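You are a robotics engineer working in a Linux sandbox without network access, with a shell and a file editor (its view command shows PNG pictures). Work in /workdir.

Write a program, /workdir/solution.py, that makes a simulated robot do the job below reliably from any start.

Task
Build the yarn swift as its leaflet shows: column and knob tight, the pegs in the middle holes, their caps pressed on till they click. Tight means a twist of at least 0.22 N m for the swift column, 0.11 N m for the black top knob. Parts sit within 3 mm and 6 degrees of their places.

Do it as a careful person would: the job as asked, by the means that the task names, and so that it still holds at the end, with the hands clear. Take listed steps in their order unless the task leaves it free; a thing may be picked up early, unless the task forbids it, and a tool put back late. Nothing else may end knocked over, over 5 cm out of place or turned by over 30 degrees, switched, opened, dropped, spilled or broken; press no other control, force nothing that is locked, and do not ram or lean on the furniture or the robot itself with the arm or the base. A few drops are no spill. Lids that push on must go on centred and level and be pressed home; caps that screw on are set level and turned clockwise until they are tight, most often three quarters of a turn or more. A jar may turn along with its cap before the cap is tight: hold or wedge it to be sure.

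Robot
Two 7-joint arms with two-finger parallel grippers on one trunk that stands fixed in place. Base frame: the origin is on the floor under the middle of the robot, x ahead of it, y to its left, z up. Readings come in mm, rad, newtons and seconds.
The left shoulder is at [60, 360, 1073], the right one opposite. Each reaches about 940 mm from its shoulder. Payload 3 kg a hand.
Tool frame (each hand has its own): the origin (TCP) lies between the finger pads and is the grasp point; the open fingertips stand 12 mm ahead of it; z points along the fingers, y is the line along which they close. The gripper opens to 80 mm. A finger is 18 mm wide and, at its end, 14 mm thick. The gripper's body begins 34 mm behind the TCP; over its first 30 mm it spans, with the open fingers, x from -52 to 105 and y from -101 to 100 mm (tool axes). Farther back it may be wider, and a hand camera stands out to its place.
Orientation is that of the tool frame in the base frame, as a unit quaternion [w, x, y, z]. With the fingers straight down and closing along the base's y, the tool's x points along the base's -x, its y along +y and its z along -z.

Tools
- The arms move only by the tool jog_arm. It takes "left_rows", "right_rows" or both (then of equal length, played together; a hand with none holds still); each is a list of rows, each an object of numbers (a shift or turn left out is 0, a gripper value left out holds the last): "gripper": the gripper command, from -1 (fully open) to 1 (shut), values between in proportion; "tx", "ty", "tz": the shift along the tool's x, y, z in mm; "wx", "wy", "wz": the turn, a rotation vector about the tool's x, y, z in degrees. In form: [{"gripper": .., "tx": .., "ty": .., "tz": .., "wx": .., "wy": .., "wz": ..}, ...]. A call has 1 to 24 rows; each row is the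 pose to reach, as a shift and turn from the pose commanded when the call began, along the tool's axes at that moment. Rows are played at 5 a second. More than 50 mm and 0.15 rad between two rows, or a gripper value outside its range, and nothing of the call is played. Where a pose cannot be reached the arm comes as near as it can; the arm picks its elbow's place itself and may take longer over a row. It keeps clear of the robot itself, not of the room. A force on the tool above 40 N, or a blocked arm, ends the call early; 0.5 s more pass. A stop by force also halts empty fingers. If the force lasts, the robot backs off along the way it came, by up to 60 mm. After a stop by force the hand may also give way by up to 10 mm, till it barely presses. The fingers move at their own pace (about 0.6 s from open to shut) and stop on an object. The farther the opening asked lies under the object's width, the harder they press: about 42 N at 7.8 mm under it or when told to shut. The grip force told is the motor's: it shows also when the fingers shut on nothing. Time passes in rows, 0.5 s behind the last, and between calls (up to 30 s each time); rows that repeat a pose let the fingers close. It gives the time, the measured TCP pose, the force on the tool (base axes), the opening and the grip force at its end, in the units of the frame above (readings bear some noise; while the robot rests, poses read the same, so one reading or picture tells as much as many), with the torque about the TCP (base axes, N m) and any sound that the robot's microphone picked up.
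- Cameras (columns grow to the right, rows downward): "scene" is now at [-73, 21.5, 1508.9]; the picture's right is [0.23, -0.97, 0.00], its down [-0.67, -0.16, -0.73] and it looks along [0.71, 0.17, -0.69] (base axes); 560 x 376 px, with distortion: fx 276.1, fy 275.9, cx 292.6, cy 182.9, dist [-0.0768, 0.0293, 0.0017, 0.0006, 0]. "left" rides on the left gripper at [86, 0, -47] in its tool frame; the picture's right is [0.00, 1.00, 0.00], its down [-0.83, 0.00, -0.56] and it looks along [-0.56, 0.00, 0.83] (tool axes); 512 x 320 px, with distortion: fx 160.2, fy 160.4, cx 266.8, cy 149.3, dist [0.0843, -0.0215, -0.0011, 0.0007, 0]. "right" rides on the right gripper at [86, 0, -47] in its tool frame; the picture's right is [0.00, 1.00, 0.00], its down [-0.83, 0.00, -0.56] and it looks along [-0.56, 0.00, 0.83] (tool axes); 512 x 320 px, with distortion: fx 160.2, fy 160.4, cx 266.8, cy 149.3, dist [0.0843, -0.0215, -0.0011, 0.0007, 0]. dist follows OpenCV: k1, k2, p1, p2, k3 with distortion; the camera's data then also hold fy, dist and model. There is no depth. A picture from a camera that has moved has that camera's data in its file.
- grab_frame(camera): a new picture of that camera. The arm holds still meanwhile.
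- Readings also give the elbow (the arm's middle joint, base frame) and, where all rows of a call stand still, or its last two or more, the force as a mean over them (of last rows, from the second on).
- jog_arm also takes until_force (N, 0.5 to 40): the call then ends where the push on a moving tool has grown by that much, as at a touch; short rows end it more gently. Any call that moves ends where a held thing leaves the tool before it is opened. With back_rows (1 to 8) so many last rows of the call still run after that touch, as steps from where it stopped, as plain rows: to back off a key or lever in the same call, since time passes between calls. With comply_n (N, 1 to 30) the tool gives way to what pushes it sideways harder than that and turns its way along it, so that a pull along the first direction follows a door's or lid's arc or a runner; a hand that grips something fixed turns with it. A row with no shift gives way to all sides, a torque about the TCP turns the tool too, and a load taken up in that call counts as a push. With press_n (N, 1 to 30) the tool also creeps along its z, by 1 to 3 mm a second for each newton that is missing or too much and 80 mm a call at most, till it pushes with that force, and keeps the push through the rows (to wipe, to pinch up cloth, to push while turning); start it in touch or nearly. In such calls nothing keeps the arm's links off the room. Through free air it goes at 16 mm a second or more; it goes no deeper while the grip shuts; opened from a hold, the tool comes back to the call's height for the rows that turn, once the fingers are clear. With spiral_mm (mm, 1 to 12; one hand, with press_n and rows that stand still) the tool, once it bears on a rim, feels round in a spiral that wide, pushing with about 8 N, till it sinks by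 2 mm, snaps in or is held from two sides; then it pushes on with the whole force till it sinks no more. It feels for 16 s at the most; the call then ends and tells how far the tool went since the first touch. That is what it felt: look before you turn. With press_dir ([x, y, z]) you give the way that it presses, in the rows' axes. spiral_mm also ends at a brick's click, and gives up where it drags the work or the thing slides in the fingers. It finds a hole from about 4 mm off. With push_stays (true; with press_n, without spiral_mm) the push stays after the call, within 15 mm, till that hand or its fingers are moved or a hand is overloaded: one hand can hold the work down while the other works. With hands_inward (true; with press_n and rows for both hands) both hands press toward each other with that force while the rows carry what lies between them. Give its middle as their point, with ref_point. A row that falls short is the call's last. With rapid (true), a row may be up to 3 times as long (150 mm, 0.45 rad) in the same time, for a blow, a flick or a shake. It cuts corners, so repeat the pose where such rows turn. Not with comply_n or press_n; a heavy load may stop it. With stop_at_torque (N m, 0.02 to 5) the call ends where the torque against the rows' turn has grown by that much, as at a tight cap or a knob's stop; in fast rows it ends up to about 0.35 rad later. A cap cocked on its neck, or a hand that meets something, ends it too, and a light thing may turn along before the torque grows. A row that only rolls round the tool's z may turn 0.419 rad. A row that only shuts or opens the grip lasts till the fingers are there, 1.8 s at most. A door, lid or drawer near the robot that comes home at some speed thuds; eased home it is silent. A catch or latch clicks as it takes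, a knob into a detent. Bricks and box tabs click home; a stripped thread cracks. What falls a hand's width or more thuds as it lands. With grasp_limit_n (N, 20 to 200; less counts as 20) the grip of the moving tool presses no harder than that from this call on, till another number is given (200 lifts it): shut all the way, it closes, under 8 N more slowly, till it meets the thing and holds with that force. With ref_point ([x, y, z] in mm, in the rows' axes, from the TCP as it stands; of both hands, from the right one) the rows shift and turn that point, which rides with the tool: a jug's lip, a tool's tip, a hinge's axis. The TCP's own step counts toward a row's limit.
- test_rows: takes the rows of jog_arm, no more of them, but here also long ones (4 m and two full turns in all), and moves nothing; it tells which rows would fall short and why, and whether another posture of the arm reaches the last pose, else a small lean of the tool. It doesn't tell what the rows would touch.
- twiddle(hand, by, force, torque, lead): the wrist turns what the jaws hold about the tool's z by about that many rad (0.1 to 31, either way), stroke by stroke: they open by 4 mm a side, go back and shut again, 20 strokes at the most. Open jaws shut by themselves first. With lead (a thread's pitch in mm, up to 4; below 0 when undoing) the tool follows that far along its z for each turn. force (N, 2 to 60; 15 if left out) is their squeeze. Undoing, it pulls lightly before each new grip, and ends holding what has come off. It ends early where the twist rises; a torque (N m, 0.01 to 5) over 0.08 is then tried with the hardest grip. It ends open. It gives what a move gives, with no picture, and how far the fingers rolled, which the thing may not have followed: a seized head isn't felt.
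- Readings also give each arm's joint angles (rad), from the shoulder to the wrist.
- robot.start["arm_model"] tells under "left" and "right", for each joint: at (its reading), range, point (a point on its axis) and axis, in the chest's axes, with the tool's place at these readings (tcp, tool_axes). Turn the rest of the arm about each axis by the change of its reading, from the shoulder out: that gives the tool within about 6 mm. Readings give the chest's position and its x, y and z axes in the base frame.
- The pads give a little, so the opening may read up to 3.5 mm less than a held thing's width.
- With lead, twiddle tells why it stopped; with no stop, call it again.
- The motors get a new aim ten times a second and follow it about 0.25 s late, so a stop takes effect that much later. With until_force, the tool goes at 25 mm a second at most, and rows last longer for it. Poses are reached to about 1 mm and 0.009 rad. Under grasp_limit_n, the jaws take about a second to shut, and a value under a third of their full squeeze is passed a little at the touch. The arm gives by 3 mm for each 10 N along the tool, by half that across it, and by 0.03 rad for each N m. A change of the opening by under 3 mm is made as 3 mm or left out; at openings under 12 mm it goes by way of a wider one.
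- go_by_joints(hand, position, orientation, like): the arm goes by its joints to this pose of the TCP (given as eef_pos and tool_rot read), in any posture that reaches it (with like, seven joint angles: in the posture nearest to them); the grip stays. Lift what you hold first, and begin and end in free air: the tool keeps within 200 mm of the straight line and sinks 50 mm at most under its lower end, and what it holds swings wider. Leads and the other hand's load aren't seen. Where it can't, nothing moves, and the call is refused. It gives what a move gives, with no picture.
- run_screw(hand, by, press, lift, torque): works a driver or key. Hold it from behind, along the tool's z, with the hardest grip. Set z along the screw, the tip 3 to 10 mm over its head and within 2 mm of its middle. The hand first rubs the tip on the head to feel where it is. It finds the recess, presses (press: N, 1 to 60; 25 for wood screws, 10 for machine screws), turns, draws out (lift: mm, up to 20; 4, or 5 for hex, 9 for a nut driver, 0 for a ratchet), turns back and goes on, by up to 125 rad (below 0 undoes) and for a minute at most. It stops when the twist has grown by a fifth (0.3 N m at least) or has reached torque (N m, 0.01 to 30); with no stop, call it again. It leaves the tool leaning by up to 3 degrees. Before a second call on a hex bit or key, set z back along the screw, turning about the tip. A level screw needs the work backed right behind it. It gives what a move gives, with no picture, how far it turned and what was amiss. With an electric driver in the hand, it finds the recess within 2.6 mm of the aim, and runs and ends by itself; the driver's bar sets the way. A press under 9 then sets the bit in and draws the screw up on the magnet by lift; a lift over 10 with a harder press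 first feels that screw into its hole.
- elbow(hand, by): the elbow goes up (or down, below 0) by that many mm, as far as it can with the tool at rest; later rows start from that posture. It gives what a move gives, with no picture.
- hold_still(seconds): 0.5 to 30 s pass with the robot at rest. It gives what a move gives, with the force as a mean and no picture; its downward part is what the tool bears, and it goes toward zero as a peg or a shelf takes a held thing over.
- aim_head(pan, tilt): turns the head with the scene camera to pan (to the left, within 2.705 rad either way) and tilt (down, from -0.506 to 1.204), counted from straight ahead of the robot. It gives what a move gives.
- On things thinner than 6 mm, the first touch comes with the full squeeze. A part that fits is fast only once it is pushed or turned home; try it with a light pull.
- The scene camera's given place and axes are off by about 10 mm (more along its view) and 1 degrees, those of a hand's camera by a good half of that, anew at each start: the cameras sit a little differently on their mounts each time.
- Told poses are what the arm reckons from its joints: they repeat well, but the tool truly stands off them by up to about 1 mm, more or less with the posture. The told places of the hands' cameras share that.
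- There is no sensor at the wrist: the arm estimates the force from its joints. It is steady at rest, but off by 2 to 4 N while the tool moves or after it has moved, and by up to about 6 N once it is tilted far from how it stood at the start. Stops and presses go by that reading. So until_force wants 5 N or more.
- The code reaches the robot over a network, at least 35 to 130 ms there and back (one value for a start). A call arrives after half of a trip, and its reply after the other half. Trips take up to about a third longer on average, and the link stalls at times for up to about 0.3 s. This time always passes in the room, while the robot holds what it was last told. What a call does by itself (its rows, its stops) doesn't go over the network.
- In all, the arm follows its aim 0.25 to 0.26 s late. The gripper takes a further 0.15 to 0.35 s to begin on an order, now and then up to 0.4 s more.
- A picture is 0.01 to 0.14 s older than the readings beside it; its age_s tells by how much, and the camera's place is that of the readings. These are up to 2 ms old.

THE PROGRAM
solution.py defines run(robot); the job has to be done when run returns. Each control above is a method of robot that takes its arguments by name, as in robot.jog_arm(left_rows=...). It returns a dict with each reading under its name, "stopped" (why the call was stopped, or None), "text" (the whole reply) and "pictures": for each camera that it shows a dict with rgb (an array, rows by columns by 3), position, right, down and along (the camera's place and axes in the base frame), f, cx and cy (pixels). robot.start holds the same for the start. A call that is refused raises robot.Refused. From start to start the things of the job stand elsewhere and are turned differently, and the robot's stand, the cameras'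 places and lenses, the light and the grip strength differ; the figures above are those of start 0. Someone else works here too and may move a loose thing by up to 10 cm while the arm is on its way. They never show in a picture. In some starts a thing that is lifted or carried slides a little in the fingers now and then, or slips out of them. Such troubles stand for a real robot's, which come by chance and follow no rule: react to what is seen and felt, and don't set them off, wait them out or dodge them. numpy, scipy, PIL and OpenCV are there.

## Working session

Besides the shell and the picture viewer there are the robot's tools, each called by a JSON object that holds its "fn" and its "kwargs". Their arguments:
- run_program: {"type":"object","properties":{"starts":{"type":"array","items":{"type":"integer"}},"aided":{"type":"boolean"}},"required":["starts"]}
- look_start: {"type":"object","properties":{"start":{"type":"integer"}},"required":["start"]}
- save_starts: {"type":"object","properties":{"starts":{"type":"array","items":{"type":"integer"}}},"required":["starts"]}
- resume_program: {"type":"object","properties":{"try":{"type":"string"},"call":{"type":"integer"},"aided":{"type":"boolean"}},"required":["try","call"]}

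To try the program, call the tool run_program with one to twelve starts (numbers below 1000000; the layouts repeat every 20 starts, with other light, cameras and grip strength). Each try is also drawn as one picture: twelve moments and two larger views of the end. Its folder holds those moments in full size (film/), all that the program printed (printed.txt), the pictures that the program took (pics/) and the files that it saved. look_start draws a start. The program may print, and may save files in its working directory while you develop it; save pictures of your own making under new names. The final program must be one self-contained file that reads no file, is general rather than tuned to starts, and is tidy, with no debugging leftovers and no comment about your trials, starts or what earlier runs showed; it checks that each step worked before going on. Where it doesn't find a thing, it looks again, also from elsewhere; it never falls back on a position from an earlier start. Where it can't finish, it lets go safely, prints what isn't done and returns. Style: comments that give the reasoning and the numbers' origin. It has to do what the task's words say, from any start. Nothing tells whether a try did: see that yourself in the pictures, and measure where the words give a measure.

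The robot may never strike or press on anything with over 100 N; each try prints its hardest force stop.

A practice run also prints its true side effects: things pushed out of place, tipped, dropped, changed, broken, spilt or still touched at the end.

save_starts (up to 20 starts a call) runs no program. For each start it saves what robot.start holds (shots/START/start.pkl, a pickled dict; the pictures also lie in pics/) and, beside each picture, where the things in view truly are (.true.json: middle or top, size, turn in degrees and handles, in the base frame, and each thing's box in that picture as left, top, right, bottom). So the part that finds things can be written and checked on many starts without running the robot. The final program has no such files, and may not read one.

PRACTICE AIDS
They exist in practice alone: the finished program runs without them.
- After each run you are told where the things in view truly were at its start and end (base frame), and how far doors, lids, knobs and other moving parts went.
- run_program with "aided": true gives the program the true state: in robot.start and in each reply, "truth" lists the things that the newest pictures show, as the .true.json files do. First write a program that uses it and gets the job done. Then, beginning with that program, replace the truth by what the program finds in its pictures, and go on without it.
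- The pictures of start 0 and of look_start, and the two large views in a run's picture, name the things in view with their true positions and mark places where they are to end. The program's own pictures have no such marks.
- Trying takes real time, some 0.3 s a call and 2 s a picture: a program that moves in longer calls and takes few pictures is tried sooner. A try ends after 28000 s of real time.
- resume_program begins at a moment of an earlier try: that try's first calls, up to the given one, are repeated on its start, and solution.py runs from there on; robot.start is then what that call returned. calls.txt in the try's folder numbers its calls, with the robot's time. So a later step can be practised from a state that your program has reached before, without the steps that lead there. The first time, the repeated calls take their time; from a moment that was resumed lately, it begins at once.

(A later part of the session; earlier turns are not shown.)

```bash
cd /workdir/src; cat i_plan.py
```

```text
# ---------------------------------------------------------------------------- planning

# The leaflet's steps, with each part's seats in the studded foot's frame.  The heights follow
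# from the parts: feet 22, column 40, ring 6, arms 20; the knob stops on the spindle's shoulder.
QUARTERS = [k * math.pi / 2 for k in range(4)]
SEATS = {STUDDED_FOOT: [flat(0, 0, 0, 0)], CROSS_FOOT: [flat(0, 0, math.pi / 2, 0)],
         COLUMN: [flat(0, 0, 0, 22)], RING: [flat(0, 0, 0, 62)], PALE_ARM: [flat(0, 0, 0, 68)],
         DARK_ARM: [flat(0, 0, math.pi / 2, 68)], WASHER: [flat(0, 0, 0, 88)],
         KNOB: [flat(0, 0, 0, 93)],
         PEG: [flat(*PEG_CIRCLE * heading(a)[:2], a, 76) for a in QUARTERS],
         CAP: [flat(*PEG_CIRCLE * heading(a)[:2], a, 148) for a in QUARTERS]}
ORDER = list(SEATS)
YAWS = np.arange(24) * 15 * DEG
TURNS = np.array([flat(0, 0, yaw, 0) for yaw in YAWS])
TILTS = (0, -8, -13, -18, -23, -30, -37, -43, 10, 18, 25, 31, 37, 43, 47, 51)    # degrees
DRAG_LEANS = ((0, 0), (-20, 0), (20, 0), (35, 0), (0, 12), (0, -12))    # tilt and roll in degrees
SPOTS = box_points(range(30, 360, 20), range(30, 650, 20), [0])


@functools.cache
def grips(kind):
    """Upright tool poses that hold a part fit for mounting, in the part's frame."""
    return TURNS[::12 if kind.is_bar else 1] @ tool_pose((0, 0, kind.grip_height), 0)


def leaning_grip(kind, tilt, stretch):
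    """A grip on a round part by a hand that leans, to reach farther or to clear something.  The
    part stays 4.5 inside the pads' edges; with `stretch` it is as far out as that allows."""
    c, s = math.cos(tilt), abs(math.sin(tilt))
    height = max(kind.grip_height, 12 * c + 9 * s + 0.5)
    top = kind.band[1]
    # These count outward from the fingertip's lowest corner.
    middle, least = 9 * c - 12 * s, 4.5 * (1 - s)
    most = min(18 * c - 4.5, (top - 4 - (height - 12 * c - 9 * s)) * c / (s + 1e-6))
    out = max(least, most if stretch else min(middle, most))
    return tool_pose(((out - middle) * (1 if tilt > 0 else -1), 0, height), 0, tilt)


@functools.cache
def moving_grips(kind):
    """Ways to take a part just to move it: (how, tool poses in its frame, their costs)."""
    if not kind.is_bar:
        styles = [(leaning_grip(kind, tilt * DEG, stretch), abs(tilt) + 25 * stretch)
                  for tilt in TILTS for stretch in (False, True)]
        turns = np.array([flat(0, 0, yaw, 0) for yaw in np.arange(0, 360, 3) * DEG])
        return [("carry", *zip(*[(turns @ grip, cost) for grip, cost in styles]))]
    # Where the hand has no room at a bar's middle, it takes it farther out or leaning, with the
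    # fingertips 10 under its top.  The bar would swing in such a grip, so it is dragged.
    end, drags = kind.size[0] / 2 - 6, []
    for x, (tilt, roll) in itertools.product(np.linspace(-end, end, 21), DRAG_LEANS):
        tips = tool_pose((x, 0, kind.size[2] - 10 + 9 * abs(math.sin(tilt * DEG))), 0, tilt * DEG)
        drags.append((tips @ pose(rotation=rot((roll * DEG, 0, 0))) @ pose((0, 0, -12)),
                      40 + abs(x) / 3 + abs(tilt) + 5 * abs(roll)))
    return [("carry", [TURNS[::12] @ tool_pose((0, 0, 13), 0)], [0]),
            ("drag", *zip(*[(TURNS[::12] @ grip, cost) for grip, cost in drags]))]


def rescuing_grips(thing):
    """Ways to take a fallen part: tool poses in its frame, their costs, and the part's poses over
    its new place when it is let go."""
    kind, lean = thing.kind, tilt_of(thing.pose)
    if kind.is_bar:
        # Up to 80 off its middle, the pads still hold a bar against its own weight.
        places = list(itertools.product(range(-80, 81, 10), (13, 19, 24), (0, -15, 15, 30)))
        return ([TURNS[::12] @ tool_pose((x, 0, z), 0, tilt * DEG) for x, z, tilt in places],
                [abs(x) + z + abs(tilt) for x, z, tilt in places], [np.eye(4)] * len(places))
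    if lean < 45 * DEG:
        _, styles, costs = moving_grips(kind)[0]
        return styles, costs, [np.eye(4)] * len(costs)
    # A tumbled part is taken with the hand tilted one way and let go with it tilted the other.
    # That stands a tall part up.  Close to the bench the hand has only some 60 degrees of tilt;
    # a low part rights itself from there, or drops on its side if it was upside down.
    waist = pose((0, 0, np.clip(kind.grip_height, kind.band[0] + 4, kind.band[1] - 4)))
    height, found = (resting(kind, lean) @ waist)[2, 3], []
    for tilt, turn in itertools.product(np.multiply(TILTS, DEG),
                                        range(24) if lean == math.pi else (0, 12)):
        corner = np.array([-9 * np.sign(tilt), 0, 12])    # the fingertip's lowest one
        share = max(1 + (height - 1) / apply(tool_pose((0, 0, 0), 0, tilt), corner)[2], 0)
        inner = wrap(tilt + (lean if turn == 12 else -lean))
        grip = waist @ tool_pose((0, 0, 0), YAWS[turn], inner) @ pose(-share * corner)
        last = np.clip(inner, *np.multiply((-45, 80) if kind.size[2] > 50 else (-15, 47), DEG))
        release = resting(kind, last - inner) @ flat(0, 0, -YAWS[turn], 0)
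        tips = apply(release @ grip, finger_points(kind.grip_width))[:, 2].min()
        found.append((grip[None], 3 * abs(last - inner) / DEG + abs(tilt) / DEG,
                      raised(release, max(1 - tips, 0))))
    return zip(*found)


def on_bench(bench, poses, points):
    spread = (inv(bench.frame) @ poses)[:, :2] @ np.insert(points, 3, 1, axis=1).T
    return (spread.min((1, 2)) > 0) & (spread[:, 1].max(1) < TABLE_WIDTH)


def opening_for(kind, bench):
    return kind.grip_width + 8 + 3 * bench.margin


@dataclass
class Move:
    hand: Hand
    thing: Thing
    target: Thing        # the same part where it is to go
    opening: float
    start: np.ndarray    # the tool's pose at either end
    end: np.ndarray
    how: str             # "mount", "carry" or "drag"
    release: np.ndarray = field(default_factory=lambda: np.eye(4))    # the part over its target

    def way(self):
        """Poses of the part wherever the move has it down on the bench."""
        start, end = self.thing.pose, self.target.pose
        turn = wrap(yaw_of(end) - yaw_of(start))
        return np.array([shifted(swung(start, start[:3, 3], f * turn), f * (end - start)[:3, 3])
                         for f in np.linspace(0, 1, 18 if self.how == "drag" else 2)])


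class Plan:
    """Decides what to do next.  The bench is crowded and partly beyond an upright hand's reach,
    so it looks ahead to each part's turn; a part that couldn't be mounted from where it lies
    is first moved to where it can."""

    def __init__(self, bench, hands, fixed, loose, seats):
        self.bench, self.hands = bench, hands
        self.fixed, self.loose, self.seats = fixed, loose, seats
        self.known = {}    # mounting moves, by what stands on the bench

    def after(self, move):
        plan = copy.copy(self)
        plan.loose = [thing for thing in self.loose if thing is not move.thing]
        if move.how == "mount":
            plan.fixed = self.fixed + [move.target]
            plan.seats = [seat for seat in self.seats if seat is not move.target]
        else:
            plan.loose.append(move.target)
        return plan

    def things_at(self, kind):
        """What else stands there at a kind's turn; of pegs and caps, any may be the last."""
        step, many = ORDER.index(kind), len(SEATS[kind]) > 1
        return (self.fixed + [seat for seat in self.seats if ORDER.index(seat.kind) < step + many]
                + [thing for thing in self.loose if ORDER.index(thing.kind) > step - many])

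    def placings(self, seat, room):
        """For each hand that can work at a seat, the tool's pose there."""
        kind = seat.kind
        if kind.is_bar:
            wings = ground(kind, 6, 1)
            if room.riding(seat.pose[None], wings[np.abs(wings[:, 0]) > 34], 1)[0] < 0:
                return {}
        poses = raised(seat.pose, 14 if kind in (CROSS_FOOT, DARK_ARM) else 3) @ grips(kind)
        # The camera judges sideways offsets best, and along the arms the fingers can feel.
        askew = 4 * np.abs(TURNS[:, 1, 0]) if kind in (PEG, CAP) else 0.0
        ends = {hand: room.best(hand, poses, opening_for(kind, self.bench), askew)
                for hand in self.hands}
        return {hand: end for hand, end in ends.items() if end is not None}

    def in_the_way(self, kind, poses, margin):
        """Where a part would lie on the ground of feet that are laid before its turn."""
        feet = [seat for seat in self.seats if seat.kind in ORDER[:min(2, ORDER.index(kind))]]
        return Room(self.bench, feet).riding(poses, ground(kind, margin, 1), 1) < 0

    def mounts(self, kind, things):
        """Moves that mount as many parts of a kind as possible, each on a seat of its own."""
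        room, opening = Room(self.bench, self.things_at(kind)), opening_for(kind, self.bench)
        seats = [(seat, self.placings(seat, room)) for seat in self.seats if seat.kind is kind]
        covered = self.in_the_way(kind, np.array([thing.pose for thing in things]), 5)
        options = []
        for thing, is_covered in zip(things, covered):
            starts = {hand: room.best(hand, thing.pose @ grips(kind), opening)
                      for hand in self.hands if not (is_covered or thing.fallen)}
            options.append([[Move(hand, thing, seat, opening, starts[hand], end, "mount")
                             for hand, end in ends.items() if starts.get(hand) is not None]
                            for seat, ends in seats])
        return max(([row[k][0] for row, k in zip(options, order) if row[k]]
                    for order in itertools.permutations(range(len(seats)), len(things))), key=len)

    def ready(self):
        """The mounting moves that will be possible as things lie now."""
        moves = []
        for kind in ORDER:
            things = [thing for thing in self.loose if thing.kind is kind]
            key = frozenset([*self.things_at(kind), *things, len(things)])
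            if things and key not in self.known:
                self.known[key] = self.mounts(kind, things)
            moves += self.known[key] if things else []
        return moves

    def waiting(self):
        ready = {move.thing for move in self.ready()}
        return sorted((thing for thing in self.loose if thing not in ready),
                      key=lambda thing: ORDER.index(thing.kind))

    def holds(self, thing, others):
        """The best ways for each hand to move a thing from among others, as (cost, move without
        its end), and the room that they fit in.  The margin is given up if need be."""
        ways = ([("carry", *rescuing_grips(thing))] if thing.fallen else
                [(*way, [np.eye(4)] * len(way[1])) for way in moving_grips(thing.kind)])
        for bench in (self.bench, self.bench.tight):
            room, found = Room(bench, [other for other in others if other is not thing]), []
            opening = opening_for(thing.kind, bench)
            for hand, (how, styles, costs, releases) in itertools.product(self.hands, ways):
                poses = (thing.pose @ np.array(styles)).reshape(-1, 4, 4)
                good = room.usable(hand, poses, opening, 2 * bench.margin).reshape(len(styles), -1)
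                cost = np.array(costs)[:, None] + 5 * cramped(good, 5 * (not thing.kind.is_bar))
                cost = np.where(good, cost, np.inf).ravel()
                for k in np.argsort(cost)[:4 if how == "drag" or thing.fallen else 1]:
                    if cost[k] < np.inf:
                        found.append((cost[k], Move(hand, thing, None, opening, poses[k].copy(),
                                                    None, how, releases[k // good.shape[1]])))
            if found:
                break
        return found, room

    def spot_costs(self, thing, poses, room):
        """How bad each place is for a thing: far, cramped, in the way or useless at its turn."""
        kind = thing.kind
        cost = np.linalg.norm(poses[:, :3, 3] - thing.place, axis=1) / 4
        for margin, penalty in ((5, np.inf), (14, 60), (24, 30)):
            points, live = ground(kind, margin, 1), np.isfinite(cost)
            cost[live] += np.where((room.riding(poses[live], points, 1) < 0)
                                   | ~on_bench(self.bench, poses[live], points), penalty, 0)
        live = np.isfinite(cost)
        later = Room(self.bench, [other for other in self.things_at(kind) if other is not thing])
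        taken = [move.target for move in self.ready() if move.thing is not thing]
        seats = [seat for seat in self.seats if seat.kind is kind and seat not in taken]
        tools = (poses[live, None] @ grips(kind)).reshape(-1, 4, 4)
        ways = sum((later.clear(hand, tools, opening_for(kind, self.bench) + 4, 15.0)
                    for hand in {hand for seat in seats for hand in self.placings(seat, later)}),
                   np.zeros(len(tools))).reshape(-1, len(grips(kind))).mean(1)
        cost[live] += (np.where(ways > 0, 150 * np.maximum(0.3 - ways, 0), 500)
                       + 700 * self.in_the_way(kind, poses[live], 12))
        return cost

    def relays(self, thing, spacing):
        """Moves of a thing to free places that lie that far apart, the most promising first."""
        kind = thing.kind
        holds, room = self.holds(thing, self.fixed + self.loose)
        if not holds:
            return
        places = apply(self.bench.frame, SPOTS).repeat(len(YAWS), 0)
        turns = np.tile(wrap(YAWS), len(SPOTS))

        def on_the_way(chosen, share):
            poses = np.tile(np.eye(4), (len(places[chosen]), 1, 1))
            yaws = yaw_of(thing.pose) + share * turns[chosen]
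            poses[:, :3, :3] = Rotation.from_rotvec(np.outer(yaws, UP)).as_matrix()
            poses[:, :3, 3] = thing.place + share * (places[chosen] - thing.place)
            return poses

        poses = on_the_way(slice(None), 1.0)
        alike = poses.reshape(len(SPOTS), -1, 4, 4)[:, :12 if kind.is_bar else 1]
        cost = self.spot_costs(thing, alike.reshape(-1, 4, 4), room).reshape(len(SPOTS), -1)
        cost = np.tile(cost, len(YAWS) // cost.shape[1]).ravel()
        costs, held = [], [move.release @ inv(thing.pose) @ move.start for _, move in holds]
        for (extra, move), grip in zip(holds, held):
            hand, dragged = move.hand, move.how == "drag"
            good = np.isfinite(cost) & (np.abs(turns) < (1.6 if dragged else 4))
            good[good] = room.usable(hand, poses[good] @ grip, move.opening, 10.0)
            for share in np.arange(0.06, 1, 0.06) if dragged else ():
                way = on_the_way(good, share)
                good[good] = (room.clear(hand, way @ grip, move.opening, 0.0)
                              & (room.riding(way, ground(kind, 0, 1), 0) > 0))
            costs.append(np.where(good, cost + extra + (10 + 30 * dragged) * np.abs(turns), np.inf))
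        costs = np.array(costs)
        while np.isfinite(costs.min()):
            k, place = np.unravel_index(costs.argmin(), costs.shape)
            yield replace(holds[k][1], target=Thing(kind, poses[place].copy()),
                          end=poses[place] @ held[k])
            costs[:, np.linalg.norm(places - places[place], axis=1) < spacing] = np.inf

    def allows(self, move, thing):
        """Whether a move can be made with that thing standing by."""
        room, way = Room(self.bench.tight, [thing]), move.way()
        return (room.clear(move.hand, way @ inv(way[0]) @ move.start, move.opening + 4, 0.0).all()
                and room.riding(way, ground(move.thing.kind, 4, 1), 0).min() > 0)

    def improves(self, move, by=1):
        return len(self.after(move).waiting()) <= len(self.waiting()) - by

    def remedy(self, thing):
        """Moves of a thing, one or else two, after which fewer parts wait."""
        for move in itertools.islice(self.relays(thing, 50), 3):
            if self.improves(move):
                return [move]
        for move in itertools.islice(self.relays(thing, 80), 3):
            plan = self.after(move)
            for second in itertools.islice(plan.relays(move.target, 50), 1):
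                if len(plan.after(second).waiting()) < len(self.waiting()):
                    return [move, second]
        return []

    def without(self, things):
        plan = copy.copy(self)
        plan.loose = [thing for thing in self.loose if thing not in things]
        return plan

    def ways_for(self, thing):
        """The moves that make a thing ready: none if it is, None if there are none."""
        return [] if thing not in self.waiting() else self.remedy(thing) or None

    def make_room(self, thing):
        """A move of one of the parts that keep a thing waiting.  They are found by taking all
        others off in thought and putting back each one that still leaves a way."""
        blockers = sorted((t for t in self.loose if t is not thing and not t.racked),
                          key=lambda other: -apart(other.pose, thing.pose))
        moves = self.without(blockers).ways_for(thing)
        if moves is None:
            return None
        for other in list(blockers):
            plan = self.without([t for t in blockers if t is not other])
            still = all(self.allows(move, other) for move in moves) and plan.serves(moves, thing)
            again = moves if still else plan.ways_for(thing)
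            if again is not None:
                moves = again
                blockers.remove(other)
        for other in reversed(blockers):
            rest = [t for t in blockers if t is not other]
            for move in itertools.islice(self.relays(other, 45), 25):
                if (all(self.allows(later, move.target) for later in moves)
                        and self.after(move).without(rest).serves(moves, thing)
                        and self.improves(move, 0)):
                    return move
        return None

    def serves(self, moves, thing):
        """Whether a thing is ready after these moves of it."""
        plan = functools.reduce(Plan.after, moves, self)
        return (moves[-1].target if moves else thing) not in plan.waiting()

    def next_move(self):
        waiting = self.waiting()
        mount = next((move for move in self.ready() if move.thing.kind is self.seats[0].kind), None)
        hops = []
        for thing in waiting:
            moves = [] if thing.racked else self.remedy(thing)
            if len(moves) == 1 or moves and thing.fallen:
                return moves[0]
            hops.append(moves)
        # The others may go on waiting, as the bench empties, unless this step builds over them.
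        for thing, moves in zip(waiting, hops):
            if mount is None or not self.holds(thing, self.fixed + [mount.target])[0]:
                move = moves[0] if moves else self.make_room(thing)
                if move:
                    return move
        return mount

    def rehearse(self, most):
        """The moves to the end, if it takes no more than that many besides mounting."""
        plan, moves = self, []
        while plan.loose:
            move = plan.next_move()
            if move is None or sum(m.how != "mount" for m in moves + [move]) > most:
                return None
            moves.append(move)
            plan = plan.after(move)
        return moves


def seats_at(site):
    return [Thing(kind, site @ seat, False) for kind in ORDER for seat in SEATS[kind]]


def choose_site(bench, hands, fixed, loose):
    """Where to build: the place from which the job can be rehearsed in the fewest moves."""
    foot = next(thing for thing in loose if thing.kind is STUDDED_FOOT)
    grid = itertools.product(range(105, 250, 15), range(200, 540, 20), YAWS[:12])
    sites = np.array([foot.pose] + [bench.frame @ flat(x, y, yaw, 0) for x, y, yaw in grid])
    pegs = [thing for thing in loose if thing.kind is PEG]
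    room = Room(bench, fixed + pegs)
    feet = [apply(SEATS[kind][0], ground(kind, 8, 1)) for kind in (STUDDED_FOOT, CROSS_FOOT)]
    arms = np.vstack([apply(SEATS[kind][0], ground(kind, 10)) for kind in (PALE_ARM, DARK_ARM)])
    sites = sites[on_bench(bench, sites, np.vstack(feet))
                  & (room.riding(sites, np.vstack([*feet, arms]), 1) > 0)]

    def reach(hand, places):
        return hand.posture(np.array([tool_pose(m[:3, 3], 0) for m in places])).slack

    # Each peg needs a hand that reaches both it and a hole.
    can = sum((reach(hand, [raised(peg.pose, 57) for peg in pegs]) > 4)[:, None, None]
              & np.array([reach(hand, sites @ raised(seat, 57)) > 8 for seat in SEATS[PEG]])
              for hand in hands)
    matched = np.any([can[range(4), order].all(0) for order in itertools.permutations(range(4))], 0)
    sites = sites[matched & (reach(hands[0], sites) > 30)]
    # A first, rough count of the parts that would be built over.
    cost = np.linalg.norm(sites[:, :3, 3] - foot.place, axis=1) / 1000
    for thing in loose:
        step = ORDER.index(thing.kind)
        if thing.kind not in (STUDDED_FOOT, PEG):
            over = np.vstack([*feet[:step], *[arms * (1, 1, 0) + UP] * (step > 5)])
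            cost += (Room(bench, [thing]).riding(sites, over, 1) < 0) * (1 + thing.kind.is_bar)
    plans = []
    for site in sites[np.argsort(cost)]:
        if len(plans) < 30 and all(apart(site, other) > 35 or abs(yaw_of(inv(other) @ site)) > 0.4
                                   for other, _ in plans):
            plans.append((site, Plan(bench, hands, fixed, loose, seats_at(site))))
    if not plans:
        raise Trouble("there is no place to build within reach of the pegs")
    plans.sort(key=lambda item: len(item[1].waiting()))
    best, most = None, 12
    for count, (site, plan) in enumerate(plans):
        if best is not None and (len(plan.waiting()) > most or count > 5):
            break
        moves = plan.rehearse(most)
        if moves:
            best, most = site, len(moves) - len(loose) - 1
    return plans[0][0] if best is None else best
```

```bash
cd /workdir/src; cat f_find.py k_survey.py; cat ../dev/drive.py ../dev/t_run.py ../dev/t_loads.py ../dev/t_ld.py ../dev/sum.sh ../dev/ed.py
```

```text
# ---------------------------------------------------------------------------- finding the parts

LYING_FLAT = np.array([6, 6, 0, 0, 0, 4 * DEG])   # the play of a thing on the bench
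FROM_AFAR, FROM_NEAR = (8, 5, 3, 2, 1.5), (3, 3, 2, 1.5)    # search reaches of a fit, in pixels
MAP_STEP, MAP_EDGE = 3.0, 30.0


def leaflet_on(frame, lean):
    return Thing(LEAFLET, frame @ pose((LEAFLET_X + 1, sum(LEAFLET_Y) / 2, 0), rot((0, lean, 0))))


def overlaps(thing, other, depth=3.0):
    """Whether two things would stand in each other by more than that."""
    if abs(thing.place[2] - other.place[2]) > 30:
        return False
    points = apply(inv(other.pose) @ thing.pose, ground(thing.kind, 0, step=6))[:, :2]
    half = np.array(other.kind.size[:2]) / 2 - depth
    if other.kind.is_bar:
        return bool((np.abs(points) < half).all(1).any())
    return bool((np.linalg.norm(points, axis=1) < half[0]).any())


def colour_map(views, bench, colour, levels, known=()):
    """The mean likeness to a colour in the pictures, flattened onto planes at these heights.
    Known things of that colour are left out."""
    total = cover = 0.0
    for level, view in itertools.product(levels, views):
        grid = plane_grid(bench.frame, (-MAP_EDGE, TABLE_DEPTH + 10),
                          (-MAP_EDGE, TABLE_WIDTH + MAP_EDGE), MAP_STEP, level)
        eye = view.camera[:3, 3]
        image, valid = view.rectify(grid, view.likeness(colour))
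        valid[valid] = ~hidden_by(bench.leaflet, eye, grid[valid], 2.0)
        for thing in known:
            if thing.kind.colour == colour:
                lit = valid & (image > 0)
                image[lit] *= ~hidden_by(thing, eye, 2 * grid[lit] - eye, 2.0)
        weight = valid / dot(grid - eye, grid - eye)[..., 0]
        total, cover = total + weight * image, cover + weight
    return (total / (cover + 1e-6)).astype(np.float32)


def patches(mean, bench, length, width, count):
    """Poses on the bench where a colour map shows a patch of that size, the clearest first."""
    span = math.ceil((length / 2 + 12) / MAP_STEP)
    x, y = np.mgrid[-span:span + 1, -span:span + 1] * MAP_STEP
    yaws = np.arange(0, 180, 3) * DEG if length > width else [0.0]
    scores = []
    for yaw in yaws:
        c, s = math.cos(yaw), math.sin(yaw)
        beyond = (np.maximum(np.abs(c * x + s * y) - length / 2, np.abs(c * y - s * x) - width / 2)
                  if length > width else np.hypot(x, y) - width / 2)
        inner, outer = beyond < -1, (beyond > 2) & (beyond < 11)
        scores.append(cv2.filter2D(mean, -1, inner / inner.sum() - outer / outer.sum()))
    score, yaw = np.max(scores, 0), np.take(yaws, np.argmax(scores, 0))
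    score[:, int((TABLE_WIDTH + 12 + MAP_EDGE) / MAP_STEP):] = 0    # the neighbour's table
    peaks = np.argwhere((score == cv2.dilate(score, np.ones((9, 9)))) & (score > 0.04))
    return [bench.frame @ flat(*(MAP_STEP * np.array(peak) - MAP_EDGE), yaw[peak], 0)
            for peak in sorted(map(tuple, peaks), key=lambda peak: -score[peak])[:count]]


def guesses(views, bench, kind, count):
    """Places where a standing part's colour shows in its size and form."""
    levels = {COLUMN: (8, 22, 36), PEG: (35, 55, 75)}.get(kind, [0.8 * kind.size[2]])
    found = []
    for m in patches(colour_map(views, bench, kind.colour, levels), bench, *kind.size[:2], 200):
        guess = Thing(kind, m)
        if len(found) < count and not any(overlaps(guess, other, 6.0) for other in found):
            found.append(guess)
    return found


def nearest_views(views, thing, count=5):
    shown = [view for view in views if view.project(thing.place[None])[1][0]]
    return sorted(shown, key=lambda view: math.dist(view.camera[:3, 3], thing.place))[:count]


def find(views, bench, kinds, scene):
    """Looks for one part of each listed kind that stands free on the bench.  All guesses are
    fitted and compete, so that a place goes to the kind that explains it best."""
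    rated = []
    for kind in dict.fromkeys(kinds):
        for thing in guesses(views, bench, kind, kinds.count(kind) + (3 if kind.is_bar else 7)):
            if not any(overlaps(thing, other, 6.0) for other in scene):
                near = nearest_views(views, thing)
                adjust(near, [[thing]], scene, LYING_FLAT, reaches=FROM_AFAR)
                rated.append((Evidence(near, thing, scene), thing))
    found, wanted = [], list(kinds)
    for evidence, thing in sorted(rated, key=lambda item: -item[0].score):
        free = not any(overlaps(thing, other) for other in scene + found)
        if thing.kind in wanted and evidence.score > 0.25 and evidence.seen > 8 and free:
            wanted.remove(thing.kind)
            found.append(thing)
    return found


def find_rack(views, bench, scene):
    """The rack with its four pegs, or nothing.  The pegs hide much of it, so it is found by
    them: any two neighbours in the row leave three ways to place it."""
    tips = guesses(views, bench, PEG, 14)
    rated = []
    for a, b in itertools.combinations(tips, 2):
        step = b.place - a.place
        if abs(np.linalg.norm(step) - RACK_PITCH) < 7:
            for middle in (a.place + k * step for k in (-0.5, 0.5, 1.5)):
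                rack = Thing(RACK, flat(*middle[:2], math.atan2(step[1], step[0])))
                pegs = [Thing(PEG, rack.pose @ pose((x, 0, 6))) for x in RACK_HOLES]
                votes = sum(min(apart(peg.pose, tip.pose) for tip in tips) < 9 for peg in pegs)
                if (not any(overlaps(rack, other) for other in scene)
                        and all(apart(rack.pose, group[0].pose) > 9 for _, group in rated)):
                    rated.append((votes, [rack, *pegs]))
    best, best_score = [], 0.25
    for _, group in sorted(rated, key=lambda item: -item[0])[:4]:
        near = nearest_views(views, group[0], 7)
        adjust(near, [group], scene + group, LYING_FLAT, reaches=FROM_AFAR)
        score = min(Evidence(near, thing, scene + group).score for thing in group[1:])
        if score > best_score:
            best, best_score = group, score
    return best


def level_frame(thing, height):
    """A level frame on the point of a thing's axis at that height."""
    return flat(*apply(thing.pose, (0, 0, height))[:2], yaw_of(thing.pose), thing.place[2])


def nudge(views, thing, scene, play=LYING_FLAT, schedules=(FROM_NEAR,)):
    """Fits a thing that can only have shifted and turned on what it lies on."""
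    pivot = Thing(thing.kind, level_frame(thing, thing.kind.size[2] / 2), False)
    best_fit(views, [[pivot, thing]], scene, play, schedules)


def resting(kind, lean):
    """Pose of a part that leans so far, with its middle over the origin and touching the floor."""
    m = pose(rotation=rot((0, lean, 0)))
    middle, lowest = Thing(kind, m).middle, apply(m, kind.shape.points)[:, 2].min()
    return shifted(m, (-middle[0], 0, -lowest * (lean != 0)))


def fallen_guesses(views, bench, kind, scene):
    """Poses in which a dropped part may lie: on the bench, on a bar or on the swift's arms."""
    length, width, height = kind.size
    found = []
    for floor, count in ((0, 4), (22, 2), (88, 2)):
        def places(level, *size):
            mean = colour_map(views, bench, kind.colour, [floor + level], scene)
            return [raised(m, floor) for m in patches(mean, bench, *size, count)]

        if kind is PEG:
            found += [m @ flat(0, 0, yaw, 0) @ resting(kind, math.pi / 2)
                      for m in places(10, height, width) for yaw in (0, math.pi)]
            found += places(40, width, width)[:2 * (floor == 0)]
            continue
        for m in places(min(0.8 * height, 25), length, width):
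            found.append(m)
            if kind in (CAP, KNOB):
                found.append(m @ resting(kind, math.pi))
            if kind in (CAP, KNOB, COLUMN):
                # The column is found by its wooden end, 20 off its middle.
                side = shifted(resting(kind, math.pi / 2), (20 * (kind is COLUMN), 0, 0))
                found += [m @ flat(0, 0, yaw * DEG, 0) @ side for yaw in range(0, 360, 45)]
    return found


def find_fallen(views, bench, kind, scene, seats):
    """The likeliest pose of a part that may lie anyhow, and the evidence for it.  It may also
    have dropped onto one of its seats."""
    def fit(thing, play, reaches):
        near = nearest_views(views, thing)
        pivot = Thing(kind, flat(*thing.middle[:2], yaw_of(thing.pose), thing.middle[2]), False)
        adjust(near, [[pivot, thing]], scene, play, reaches=reaches)
        twin = any(other.kind is kind and math.dist(other.middle, thing.middle) < 11
                   for other in scene)
        evidence = Evidence(near, thing, scene)
        return (evidence.score + 0.5 * evidence.edges) * (not twin), thing, evidence

    loose = np.array([6, 6, 3, 2 * DEG, 6 * DEG, 4 * DEG if kind.is_bar else 15 * DEG])
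    rated = [fit(Thing(kind, m), loose, FROM_AFAR)
             for m in seats + fallen_guesses(views, bench, kind, scene)]
    rated = [fit(thing, 2 * loose, FROM_AFAR[1:])
             for _, thing, _ in sorted(rated, key=lambda item: -item[0])[:6]]
    return max(rated, key=lambda item: item[0], default=(0, None, None))[1:]


def tidy_pose(thing):
    """Rounds a fitted pose off to the plain way of lying that it is near to, if any."""
    kind, middle, lean, axis = thing.kind, thing.middle, tilt_of(thing.pose), thing.pose[:3, 2]
    yaw = yaw_of(thing.pose) if kind.is_bar else math.atan2(axis[1], axis[0])
    for plain, near in ((0, 2.5 if kind.is_bar else 14), (90, 7), (180, 20)):
        if abs(lean - plain * DEG) < near * DEG:
            lean = plain * DEG
    if lean == 0 or not kind.is_bar:
        m = flat(*middle[:2], yaw) @ resting(kind, lean)
        height = middle[2] - Thing(kind, m).middle[2]
        floor = min((0, 18, 20, 22, 88), key=lambda floor: abs(floor - height))
        thing.pose = raised(m, floor if abs(floor - height) < 3 else height)


# ---------------------------------------------------------------------------- the survey

BARS = [CROSS_FOOT, STUDDED_FOOT, PALE_ARM, DARK_ARM]
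SMALL_PARTS = [COLUMN, KNOB, RING, WASHER, CAP, CAP, CAP, CAP]
KIT = [*BARS, *SMALL_PARTS, RACK, PEG, PEG, PEG, PEG]
# Where each hand looks from, in the bench's frame: x, y, height and the camera's heading.
OVERVIEWS = {"left": ((90, 540, 230, 0), (110, 300, 230, 0), (260, 440, 180, 0)),
             "right": ((90, 230, 230, 0), (130, 20, 200, 0), (310, 60, 160, 10 * DEG))}
UNSEEN = Kind("anything", Shape().bar(TABLE_DEPTH, TABLE_WIDTH, 95), None,
              (TABLE_DEPTH, TABLE_WIDTH, 95), 0, 0)


def parking(hand):
    """Beside the body, clear of the bench, of the other arm and of the head's view."""
    return tool_pose((360, 470 * hand.side, 1040), 0)


class Survey:
    """Finds the bench, calibrates the hands' cameras and finds every part."""

    def __init__(self, robot):
        self.robot = robot
        self.hands = [Hand(robot, name) for name in HANDS]
        self.bench, self.things = None, []
        self.busy = None    # the hand that is over the bench

    def scene(self):
        return [self.bench.leaflet, *self.things]

    def room(self, *left_out):
        return Room(self.bench, [t for t in self.things if t not in left_out])

    def unseen_room(self):
        """The room as it must be taken while any part may stand anywhere."""
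        middle = self.bench.frame @ pose((TABLE_DEPTH / 2, TABLE_WIDTH / 2, 0))
        return Room(self.bench, self.things + [Thing(UNSEEN, middle)])

    def busy_first(self):
        return sorted(self.hands, key=lambda hand: hand is not self.busy)

    def hand_for(self, place):
        """The busy hand if it reaches a place with ease, else the one that reaches it better."""
        return max(self.busy_first(),
                   key=lambda hand: min(hand.posture(tool_pose(place, 0)).slack, 40))

    def go(self, hand, goal, room, width=None):
        """Takes a hand to a pose, once the other one has made way."""
        if self.busy not in (None, hand):
            self.park(room)
        self.busy = hand
        first, *corners = room.route(hand, goal, max(hand.opening, width or 0))
        # The fingers only move once they are clear of everything.
        if math.dist(first[:3, 3], hand.aim[:3, 3]) > 1:
            hand.move(first)
        hand.raise_elbow()
        hand.move(*corners, width=width)

    def park(self, room):
        if self.busy is not None:
            self.go(self.busy, parking(self.busy), room)
            self.busy = None

    def look(self, hand):
        return hand.look().balance(self.bench)

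    def look_from(self, hand, x, y, height, yaw):
        """A picture from as near to this place as the hand can get; none if it can't."""
        room = self.unseen_room()
        goal = tool_pose(apply(self.bench.frame, (x, y, height)), yaw + yaw_of(self.bench.frame))
        goal = drawn_in(hand, goal, 25.0)
        for back, up in sorted(itertools.product((0, 30, 60, 100), (0, 35, 70, 105)), key=sum):
            m = shifted(goal, up * UP - back * self.bench.frame[:3, 0])
            if room.clear(hand, m[None], 80, above=18.0)[0]:
                self.go(hand, m, room, 80)
                return [self.look(hand)]
        return []

    def look_near(self, place, hand=None):
        """Close pictures of a place from all round, as far as the wrist turns."""
        hand = hand or self.hand_for(place)
        x, y, _ = apply(inv(self.bench.frame), place)
        bearing = hand.bearing(place) - yaw_of(self.bench.frame)
        return [view for turn in (90, 0, -90, -180)
                for view in self.look_from(hand, x, y, 130, bearing + hand.side * turn * DEG)]

    def overview(self, hand):
        return [view for place in OVERVIEWS[hand.name] for view in self.look_from(hand, *place)]

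    def more_views(self):
        """Rounds of further pictures, each from a new side; the first round is empty."""
        yield []
        for yaw in (0, 80 * DEG, -80 * DEG):
            yield [view for y in (70, 330, 590) for x in (270, 120) for view in self.look_from(
                self.hand_for(apply(self.bench.frame, (x, y, 0))), x, y, 150, yaw)]

    def missing(self, kinds):
        kinds = list(kinds)
        for thing in self.things:
            if thing.kind in kinds:
                kinds.remove(thing.kind)
        return kinds

    def find_bench(self):
        start = self.robot.start
        views = [View(start["pictures"][hand.name], Hand(self.robot, hand.name))
                 for hand in self.hands]
        for hand in self.hands:
            hand.move(parking(hand), step=45.0)
        pan, tilt = start["head pan, tilt"]
        for turn in (0.0, 0.3, -0.3):
            if turn:
                self.robot.aim_head(pan=pan + turn, tilt=tilt)
            views.append(View(self.robot.grab_frame(camera="scene")["pictures"]["scene"]))
            score, frame = likeliest_bench(views)
            if score > 3:
                break
        # Until the cameras are calibrated, the bench may be 30 mm off and the leaflet upright.
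        self.bench = Bench(frame, leaflet_on(frame, 3 * DEG), 15.0)

    def calibrate(self, hand):
        """Fits the camera's mount.  As the wrist turns, a wrong mount makes the bars seem to
        move, and at a wrong height they seem too long or too short."""
        views, bars = self.overview(hand), []
        for kind in BARS:
            bars += [guess for guess in guesses(views, self.bench, kind, 3)
                     if not any(overlaps(guess, other) for other in bars)][:1]
        if not bars:
            raise Trouble("no bar of the swift shows on the bench")
        groups, scene = [[bar] for bar in bars], self.scene()
        adjust(views, groups, scene, 2 * LYING_FLAT, reaches=(8, 5))
        views += self.look_near(apply(self.bench.frame, (170, 330 + 90 * hand.side, 0)), hand)
        adjust(views, groups, scene, 2 * LYING_FLAT, hand, (20, 14, 10, 7, 5, 3))
        return views

    def fit_bench(self, views):
        top, leaflet = Thing(BENCH, self.bench.frame), leaflet_on(self.bench.frame, 11 * DEG)
        scene = [leaflet, *self.things]
        adjust(views, [[top, leaflet]], scene, np.array([20, 20, 0, 0, 0, 3 * DEG]),
               reaches=(12, 8, 5, 3))
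        adjust(views, [[leaflet]], scene, np.array([5, 8, 0, 0, 5 * DEG, DEG]),
               reaches=(12, 8, 5, 3, 2))
        adjust(views, [[top]], scene, LYING_FLAT)
        self.bench = Bench(top.pose, leaflet, 2.0)

    def find_parts(self, views):
        self.things += find(views, self.bench, self.missing(BARS), self.scene())
        if self.missing([RACK]):
            self.things += find_rack(views, self.bench, self.scene())
        self.things += find(views, self.bench, self.missing(SMALL_PARTS), self.scene())

    def survey(self):
        self.things, self.busy, views = [], None, []
        self.find_bench()
        for hand in self.hands:
            views += self.calibrate(hand)
            self.fit_bench(views)
        for more in self.more_views():
            views += more
            self.find_parts(views)
            if not self.missing(KIT):
                break
        else:
            raise Trouble(f"the {self.missing(KIT)[0].name} is nowhere to be seen")
        for hand in self.hands:
            own = [view for view in views if view.hand is hand]
            groups = [[thing] for thing in self.things if thing.kind is not RACK]
            adjust(own, groups, self.scene(), LYING_FLAT / 3, hand)
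# dev driver: runs the real Builder with logging, state dumps and truth comparisons
import resource,sys,os,time,pickle,traceback,io
sys.path.insert(0,'/workdir/dev')
from vt import *
import sol
from rec import Rec
from xlib import print
KINDS={k.name:k for k in [*KN.values(),RACK,LEAFLET,BENCH,UNSEEN]}
class P(pickle.Pickler):
    def persistent_id(s,o):
        if isinstance(o,Kind): return o.name
        if isinstance(o,Rec): return 'robot'
def dump(o,f): 
    with open(f,'wb') as h: P(h).dump(o)
def undump(f,r=None):
    class U(pickle.Unpickler):
        def persistent_load(s,i): return r if i=='robot' else KINDS[i]
    return U(open(f,'rb')).load()
def f1(v): return '['+' '.join('%.1f'%x for x in v)+']'
def truth_of(r,kind,place):
    T=[t for t in r.truth or [] if KN.get(t['name'].split()[0]) is kind]
    if not T: return None
    t=min(T,key=lambda t:math.dist(t['centre'][:2],place[:2]))
    return t
def cmp(r,th):
    t=truth_of(r,th.kind,th.place)
    if t is None: return th.kind.name[:5]+' -'
    c=apply(th.pose,(0,0,th.kind.size[2]/2))
    s='%s d%s'%(th.kind.name[:5],f1([c[0]-t['centre'][0],c[1]-t['centre'][1],th.place[2]-t['foot_top_z'][0]]))
    if th.kind.is_bar: s+=' y%.1f'%(wrap(yaw_of(th.pose)-t['yaw']*DEG,math.pi)/DEG)
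    if t['tilt'] or tilt_of(th.pose)>DEG: s+=' t%.0f/%s'%(tilt_of(th.pose)/DEG,t['tilt'])
    return s
def show(B,m):
    f=lambda p:'%d,%d'%tuple((inv(B.frame)@p)[:2,3])
    return '%s %s %s t%d %s>%s'%(m.hand.name[0],m.how,m.thing.kind.name,round(180-tilt_of(m.start)/DEG),f(m.thing.pose),f(m.target.pose))
def wrapm(cls,name,before=None,after=None):
    f=getattr(cls,name)
    def g(s,*a,**k):
        if before: before(s,*a,**k)
        out=f(s,*a,**k)
        if after: after(s,out,*a,**k)
        return out
    setattr(cls,name,g)
VERB=set()
def tilted(r): return [(t['name'],t['centre'],t['tilt']) for t in r.all.values() if t['tilt']>3]
def instrument(r):
    sol.print=print
    for n in ('mount','carry','drag'): wrapm(Builder,n,before=lambda s,m:print('#%d t=%.0f'%(r.n,r.last['time_s']),show(s.bench,m)))
    wrapm(Builder,'finish',before=lambda s,p:print('#%d t=%.0f finish'%(r.n,r.last['time_s']),p.kind.name))
    def sup(s,v,t):
        e=Evidence(v,t,s.scene()); return '%.2f*%.2f/%d'%(e.edges,e.colour,e.seen)
    wrapm(Builder,'refit',after=lambda s,o,v,t,*a:'fit' in VERB and print('   refit',cmp(r,t),sup(s,v,t)))
    wrapm(Builder,'refit_swift',after=lambda s,o,v,*k:'fit' in VERB and print('   swift',' '.join(cmp(r,t)+' '+sup(s,v,t) for t in (k or s.swift.built()[:1]+s.swift.built()[1:][-2:])),'LEANING' if s.swift.leaning else ''))
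    def lal(s,v,h,**k):
        t=v.load[0]; 'fit' in VERB and print('   load',cmp(r,t),'in hand',f1(h.load.pose[:3,3]),sup(s,[v],t))
    wrapm(Builder,'look_at_load',after=lal)
    def lu(s,c,h,seat,near):
        b=s.swift.bearer[seat]; v=Thing(h.load.kind,h.pose@h.load.pose)
        a,t=truth_of(r,v.kind,v.place),truth_of(r,(b if b.kind in(PEG,PALE_ARM,DARK_ARM,STUDDED_FOOT) and seat.kind is not DARK_ARM else s.swift.part(COLUMN)).kind,b.place)
        if a and t:
            goal=np.array(t['centre'][:2])
            if seat.kind is PEG:
                d=heading(t['yaw']*DEG)[:2]; goal=goal+115*d*np.sign(d@(seat.place[:2]-goal))
            e=np.r_[np.array(a['centre'][:2])+(c[:2,3]-h.pose[:2,3])-goal,0]
            print('   aim error (tool xy)',f1((e@c[:3,:3])[:2]),'tilts',a['tilt'],t['tilt'],'seat tilt %.1f'%(tilt_of(seat.pose)/DEG))
    wrapm(Builder,'line_up',after=lu)
    wrapm(Hand,'glide',after=lambda s,o,g,st,**k:'feel' in VERB and (s.load or s.opening<18 or s.lag()>1) and print('     glide z %.1f lag %.1f F%s op %.1f'%(s.pose[2,3]-745,s.lag(),f1(s.force),s.opening),(s.stopped or '')[:30]))
    wrapm(Builder,'feel_in',before=lambda s,*a:setattr(s,'_n',r.n),after=lambda s,o,h,c,d,se:print('   feel_in',o,'searches',r.n-s._n-1-len(d)))
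    wrapm(Hand,'mean_twist',after=lambda s,o,*a:print('     mean twist %.3f gf %.0f'%(o,r.last[s.name+'_grip_force'])))
    wrapm(Builder,'tighten_knob',before=lambda s,*a:setattr(s,'_n',r.n),after=lambda s,o,h,k:print('   knob',o,'steps',(r.n-s._n-10)//2,cmp(r,k),cmp(r,s.swift.foot),'feet %.1f askew %.1f'%(yaw_of(inv(s.swift.site)@s.swift.foot.pose)/DEG,s.swift.askew()/DEG)))
    wrapm(Hand,'press',after=lambda s,o,*a:print('     pressed',o,f1(s.force),'z %.1f'%(s.pose[2,3]-745),s.stopped or ''))
    def snd(s,o,*a,**k):
        L=[l for l in r.last['text'].split('\n') if 'heard' in l or 'left the' in l or 'slid' in l or 'slip' in l]
        if L or (s.stopped and 'as much as' not in s.stopped): print('     !#%d'%r.n,(s.stopped or '')[:90],[l[:40] for l in L],'z %.0f op %.1f'%(s.pose[2,3]-745,s.opening))
    wrapm(Hand,'send',after=snd)
    wrapm(Builder,'prepare',after=lambda B,o:print('prepared cpu %.0f'%time.process_time(),len(B.things),'things; site',f1([*(inv(B.bench.frame)@B.swift.site)[:2,3],yaw_of(inv(B.bench.frame)@B.swift.site)/DEG])))
    def sk(B,o,v,kind):
        t=B.things[-1]; print('   #%d seek'%r.n,kind.name,'->',len(B.things)>B._c and (cmp(r,t),f1(apply(inv(B.bench.frame),t.middle)),'fallen' if t.fallen else '',t in B.swift.parts,sup(B,nearest_views(v,t),t)))
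    wrapm(Builder,'seek',before=lambda B,*a:setattr(B,'_c',len(B.things)),after=sk)
    wrapm(Builder,'take_stock',after=lambda B,o:print('   #%d stock; missing'%r.n,[k.name for k in B.missing(KIT)],'| tilted:',tilted(r)))
    wrapm(Builder,'inspect',after=lambda B,o:print('   inspected askew %.1f'%(B.swift.askew()/DEG),[cmp(r,p) for p in B.swift.parts if p.kind is PEG]))
    step=Builder.step
    def st(B):
        dump((B,r.n),'state_%d.pkl'%r.n)
        try: step(B)
        except Exception as e:
            print('#%d TROUBLE'%r.n,repr(e)[:150],'@',[f.name for f in traceback.extract_tb(e.__traceback__) if f.name not in('g','st')][1:]); dump((B,r.n),'trouble_%d.pkl'%r.n)
            if not isinstance(e,Trouble): print(traceback.format_exc()[-900:])
            raise
    Builder.step=st
def dropper(r,drops):
    """opens the fingers in the middle of a loaded move; drops = list of (kind name, nth take of that kind, fraction)"""
    takes={}; wrapm(Builder,'take',after=lambda B,o,m:takes.__setitem__(m.thing.kind.name,takes.get(m.thing.kind.name,0)+1))
    send=Hand.send
    def s2(h,rows,**o):
        for d in drops:
            far=math.hypot(rows[-1].get('tx',0),rows[-1].get('ty',0))
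            if h.load and h.load.kind.name==d[0] and takes.get(d[0])==d[1] and far>55 and len(rows)>3:
                drops.remove(d); k=int(d[2]*(len(rows)-3)); rows=[dict(x) for x in rows[:k+4]]; rows[k]['gripper']=1-(h.load.kind.grip_width+8)/40
                send(h,rows,**o); print('   DROP',d,'z %.0f'%(h.pose[2,3]-745)); h.stopped='dropped for the test'; return
        send(h,rows,**o)
    Hand.send=s2
def drive(robot,verb=(),drops=None,troubles=6,until=None):
    r=Rec(robot); VERB.update(verb); instrument(r); sol.MOST_TROUBLES=troubles
    if drops: dropper(r,drops)
    if until:
        step=Builder.step
        def st(B):
            step(B); B.done=B.done or until(B)
        Builder.step=st
    try: sol.run(r)
    except Exception: print('#%d'%r.n,traceback.format_exc()[-600:])
    print('END #%d t=%.0f cpu %.0f mem %d'%(r.n,r.last['time_s'],time.process_time(),resource.getrusage(0).ru_maxrss//1024))
def resume(robot,state,verb=()):
    r=Rec(robot); VERB.update(verb); instrument(r); B,r.n=undump(state,r)
    for h in B.hands:
        aim=h.aim; h.read(robot.start)
        if h.error(aim)>15: h.aim=h.pose.copy()
    return r,B
def tru(r,h,*names):
    h.look()
    for t in r.truth:
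        if any(n in t['name'] for n in names): print('    T',t['name'],t['centre'],t['yaw'],t['tilt'],t['foot_top_z'])
from drive import *
import glob,builtins
print=builtins.print
def rundir(s): return sorted(glob.glob(f'/workdir/runs/*{s}*'))[-1]
def state(s,n='fail'): return undump(rundir(s)+f'/state_{n}.pkl')[0]
def entries(s):
    f=open(rundir(s)+'/log.pkl','rb')
    while True:
        try: yield pickle.load(f)
        except EOFError: return
def views(s,B,ns):
    out=[]
    for tag,c,d,last in entries(s):
        if tag in ns:
            h=H(c).read(last); h.mount=B.hands[HANDS.index(c)].mount; v=View(d['pictures'][c],h).balance(B.bench); v.truth=d.get('truth'); v.n=tag; out.append(v)
    return out
def piclist(s): return [(t,c) for t,c,_,_ in entries(s)]
from t_run import *
def loads(s):
    """pictures with a held part: (n, hand, entry, kind, truth)"""
    for e in entries(s):
        n,c,d,last=e
        if c=='scene' or last[c+'_grip_force']<10: continue
        h=H(c).read(last)
        for t in d.get('truth') or []:
            k=KN.get(t['name'].split()[0])
            if k and k is not RACK and abs(h.opening-k.grip_width+1)<3 and math.dist(t['centre'],h.pose[:3,3])<32 and np.hypot(*(t['centre']-h.pose[:3,3])[:2])<14: yield n,h,e,k,t; break
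if __name__=='__main__':
  for s in sys.argv[1:]:
    out=[];pk=None;pn=0
    for n,h,e,k,t in loads(s):
        q=apply(inv(h.pose),t['centre']); dz=q[2]-(k.grip_height-(t['size'][2]/2))
        if k is not pk or n-pn>12: out.append('|'+k.name.split()[-1][:3]+k.name[0]+'#%d'%n)
        pk,pn=k,n; odd=abs(q[0])>1.6 or abs(dz)>1.6 or t['tilt']>1
        out.append('(%.0f,%.0f,t%d)'%(q[0],dz,t['tilt']) if odd else '.')
    print(s,'gf',e[3][e[1]+'_grip_force'],''.join(out))
import re,glob,sys,collections,numpy as np
G={'studd':15,'cross':25,'colum':58,'white':12.7,'pale':12.7,'dark':22,'brass':12.5,'black':22,'peg':57,'green':13}
R=collections.defaultdict(list); S=[]; A=collections.defaultdict(list)
for f in sorted(glob.glob('/workdir/runs/%s_*/out.txt'%sys.argv[1])):
    first=None
    for l in open(f):
        if l.startswith('#') and ' t=' in l: first=None; kind=None
        m=re.match(r'   load (\w+) +d\[(\S+) (\S+) (\S+)\].*in hand \[(\S+) (\S+) (\S+)\] (\S+)\*',l)
        if m:
            k=kind=m[1]; dx,dy,dz,x,y,z,e=map(float,m.groups()[1:])
            if first is None: first=(z,dz); continue
            est=z-first[0]; err=-(dz-first[1]); R[k].append(err)
            if abs(est)>1 or abs(err)>2.2: S.append('%s %s est %.1f true %.1f e%.2f'%(f.split('/')[-2][-3:],k,est,est-err,e))
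        m=re.match(r'   aim error \(tool xy\) \[(\S+) (\S+)\]',l)
        if m: A[kind].append((float(m[1]),float(m[2])))
for k,v in R.items(): print(k,len(v),np.percentile(v,[0,5,50,95,100]).round(1),'| aim',len(A[k]),A[k] and (np.mean(A[k],0).round(1),np.std(A[k],0).round(1),np.abs(A[k]).max(0)))
print('; '.join(S))
for d in /workdir/runs/$1_start*; do echo "== ${d##*/}"; grep -E "TROUBLE|END|Error|DROP|Not done|is built|seek|${2:-xxxx}" $d/out.txt | cut -c1-${3:-170} | uniq | head -${4:-14}; done
def sub(p,*pairs):
    p='/workdir/src/'+p; s=open(p).read()
    for a,b in zip(pairs[::2],pairs[1::2]):
        assert s.count(a)==1,(p,a,s.count(a))
        s=s.replace(a,b)
    open(p,'w').write(s)
def between(p,start,end,new):
    p='/workdir/src/'+p; s=open(p).read(); a=s.index(start); b=s.index(end,a+1) if end else len(s)
    open(p,'w').write(s[:a]+new+s[b:])
```

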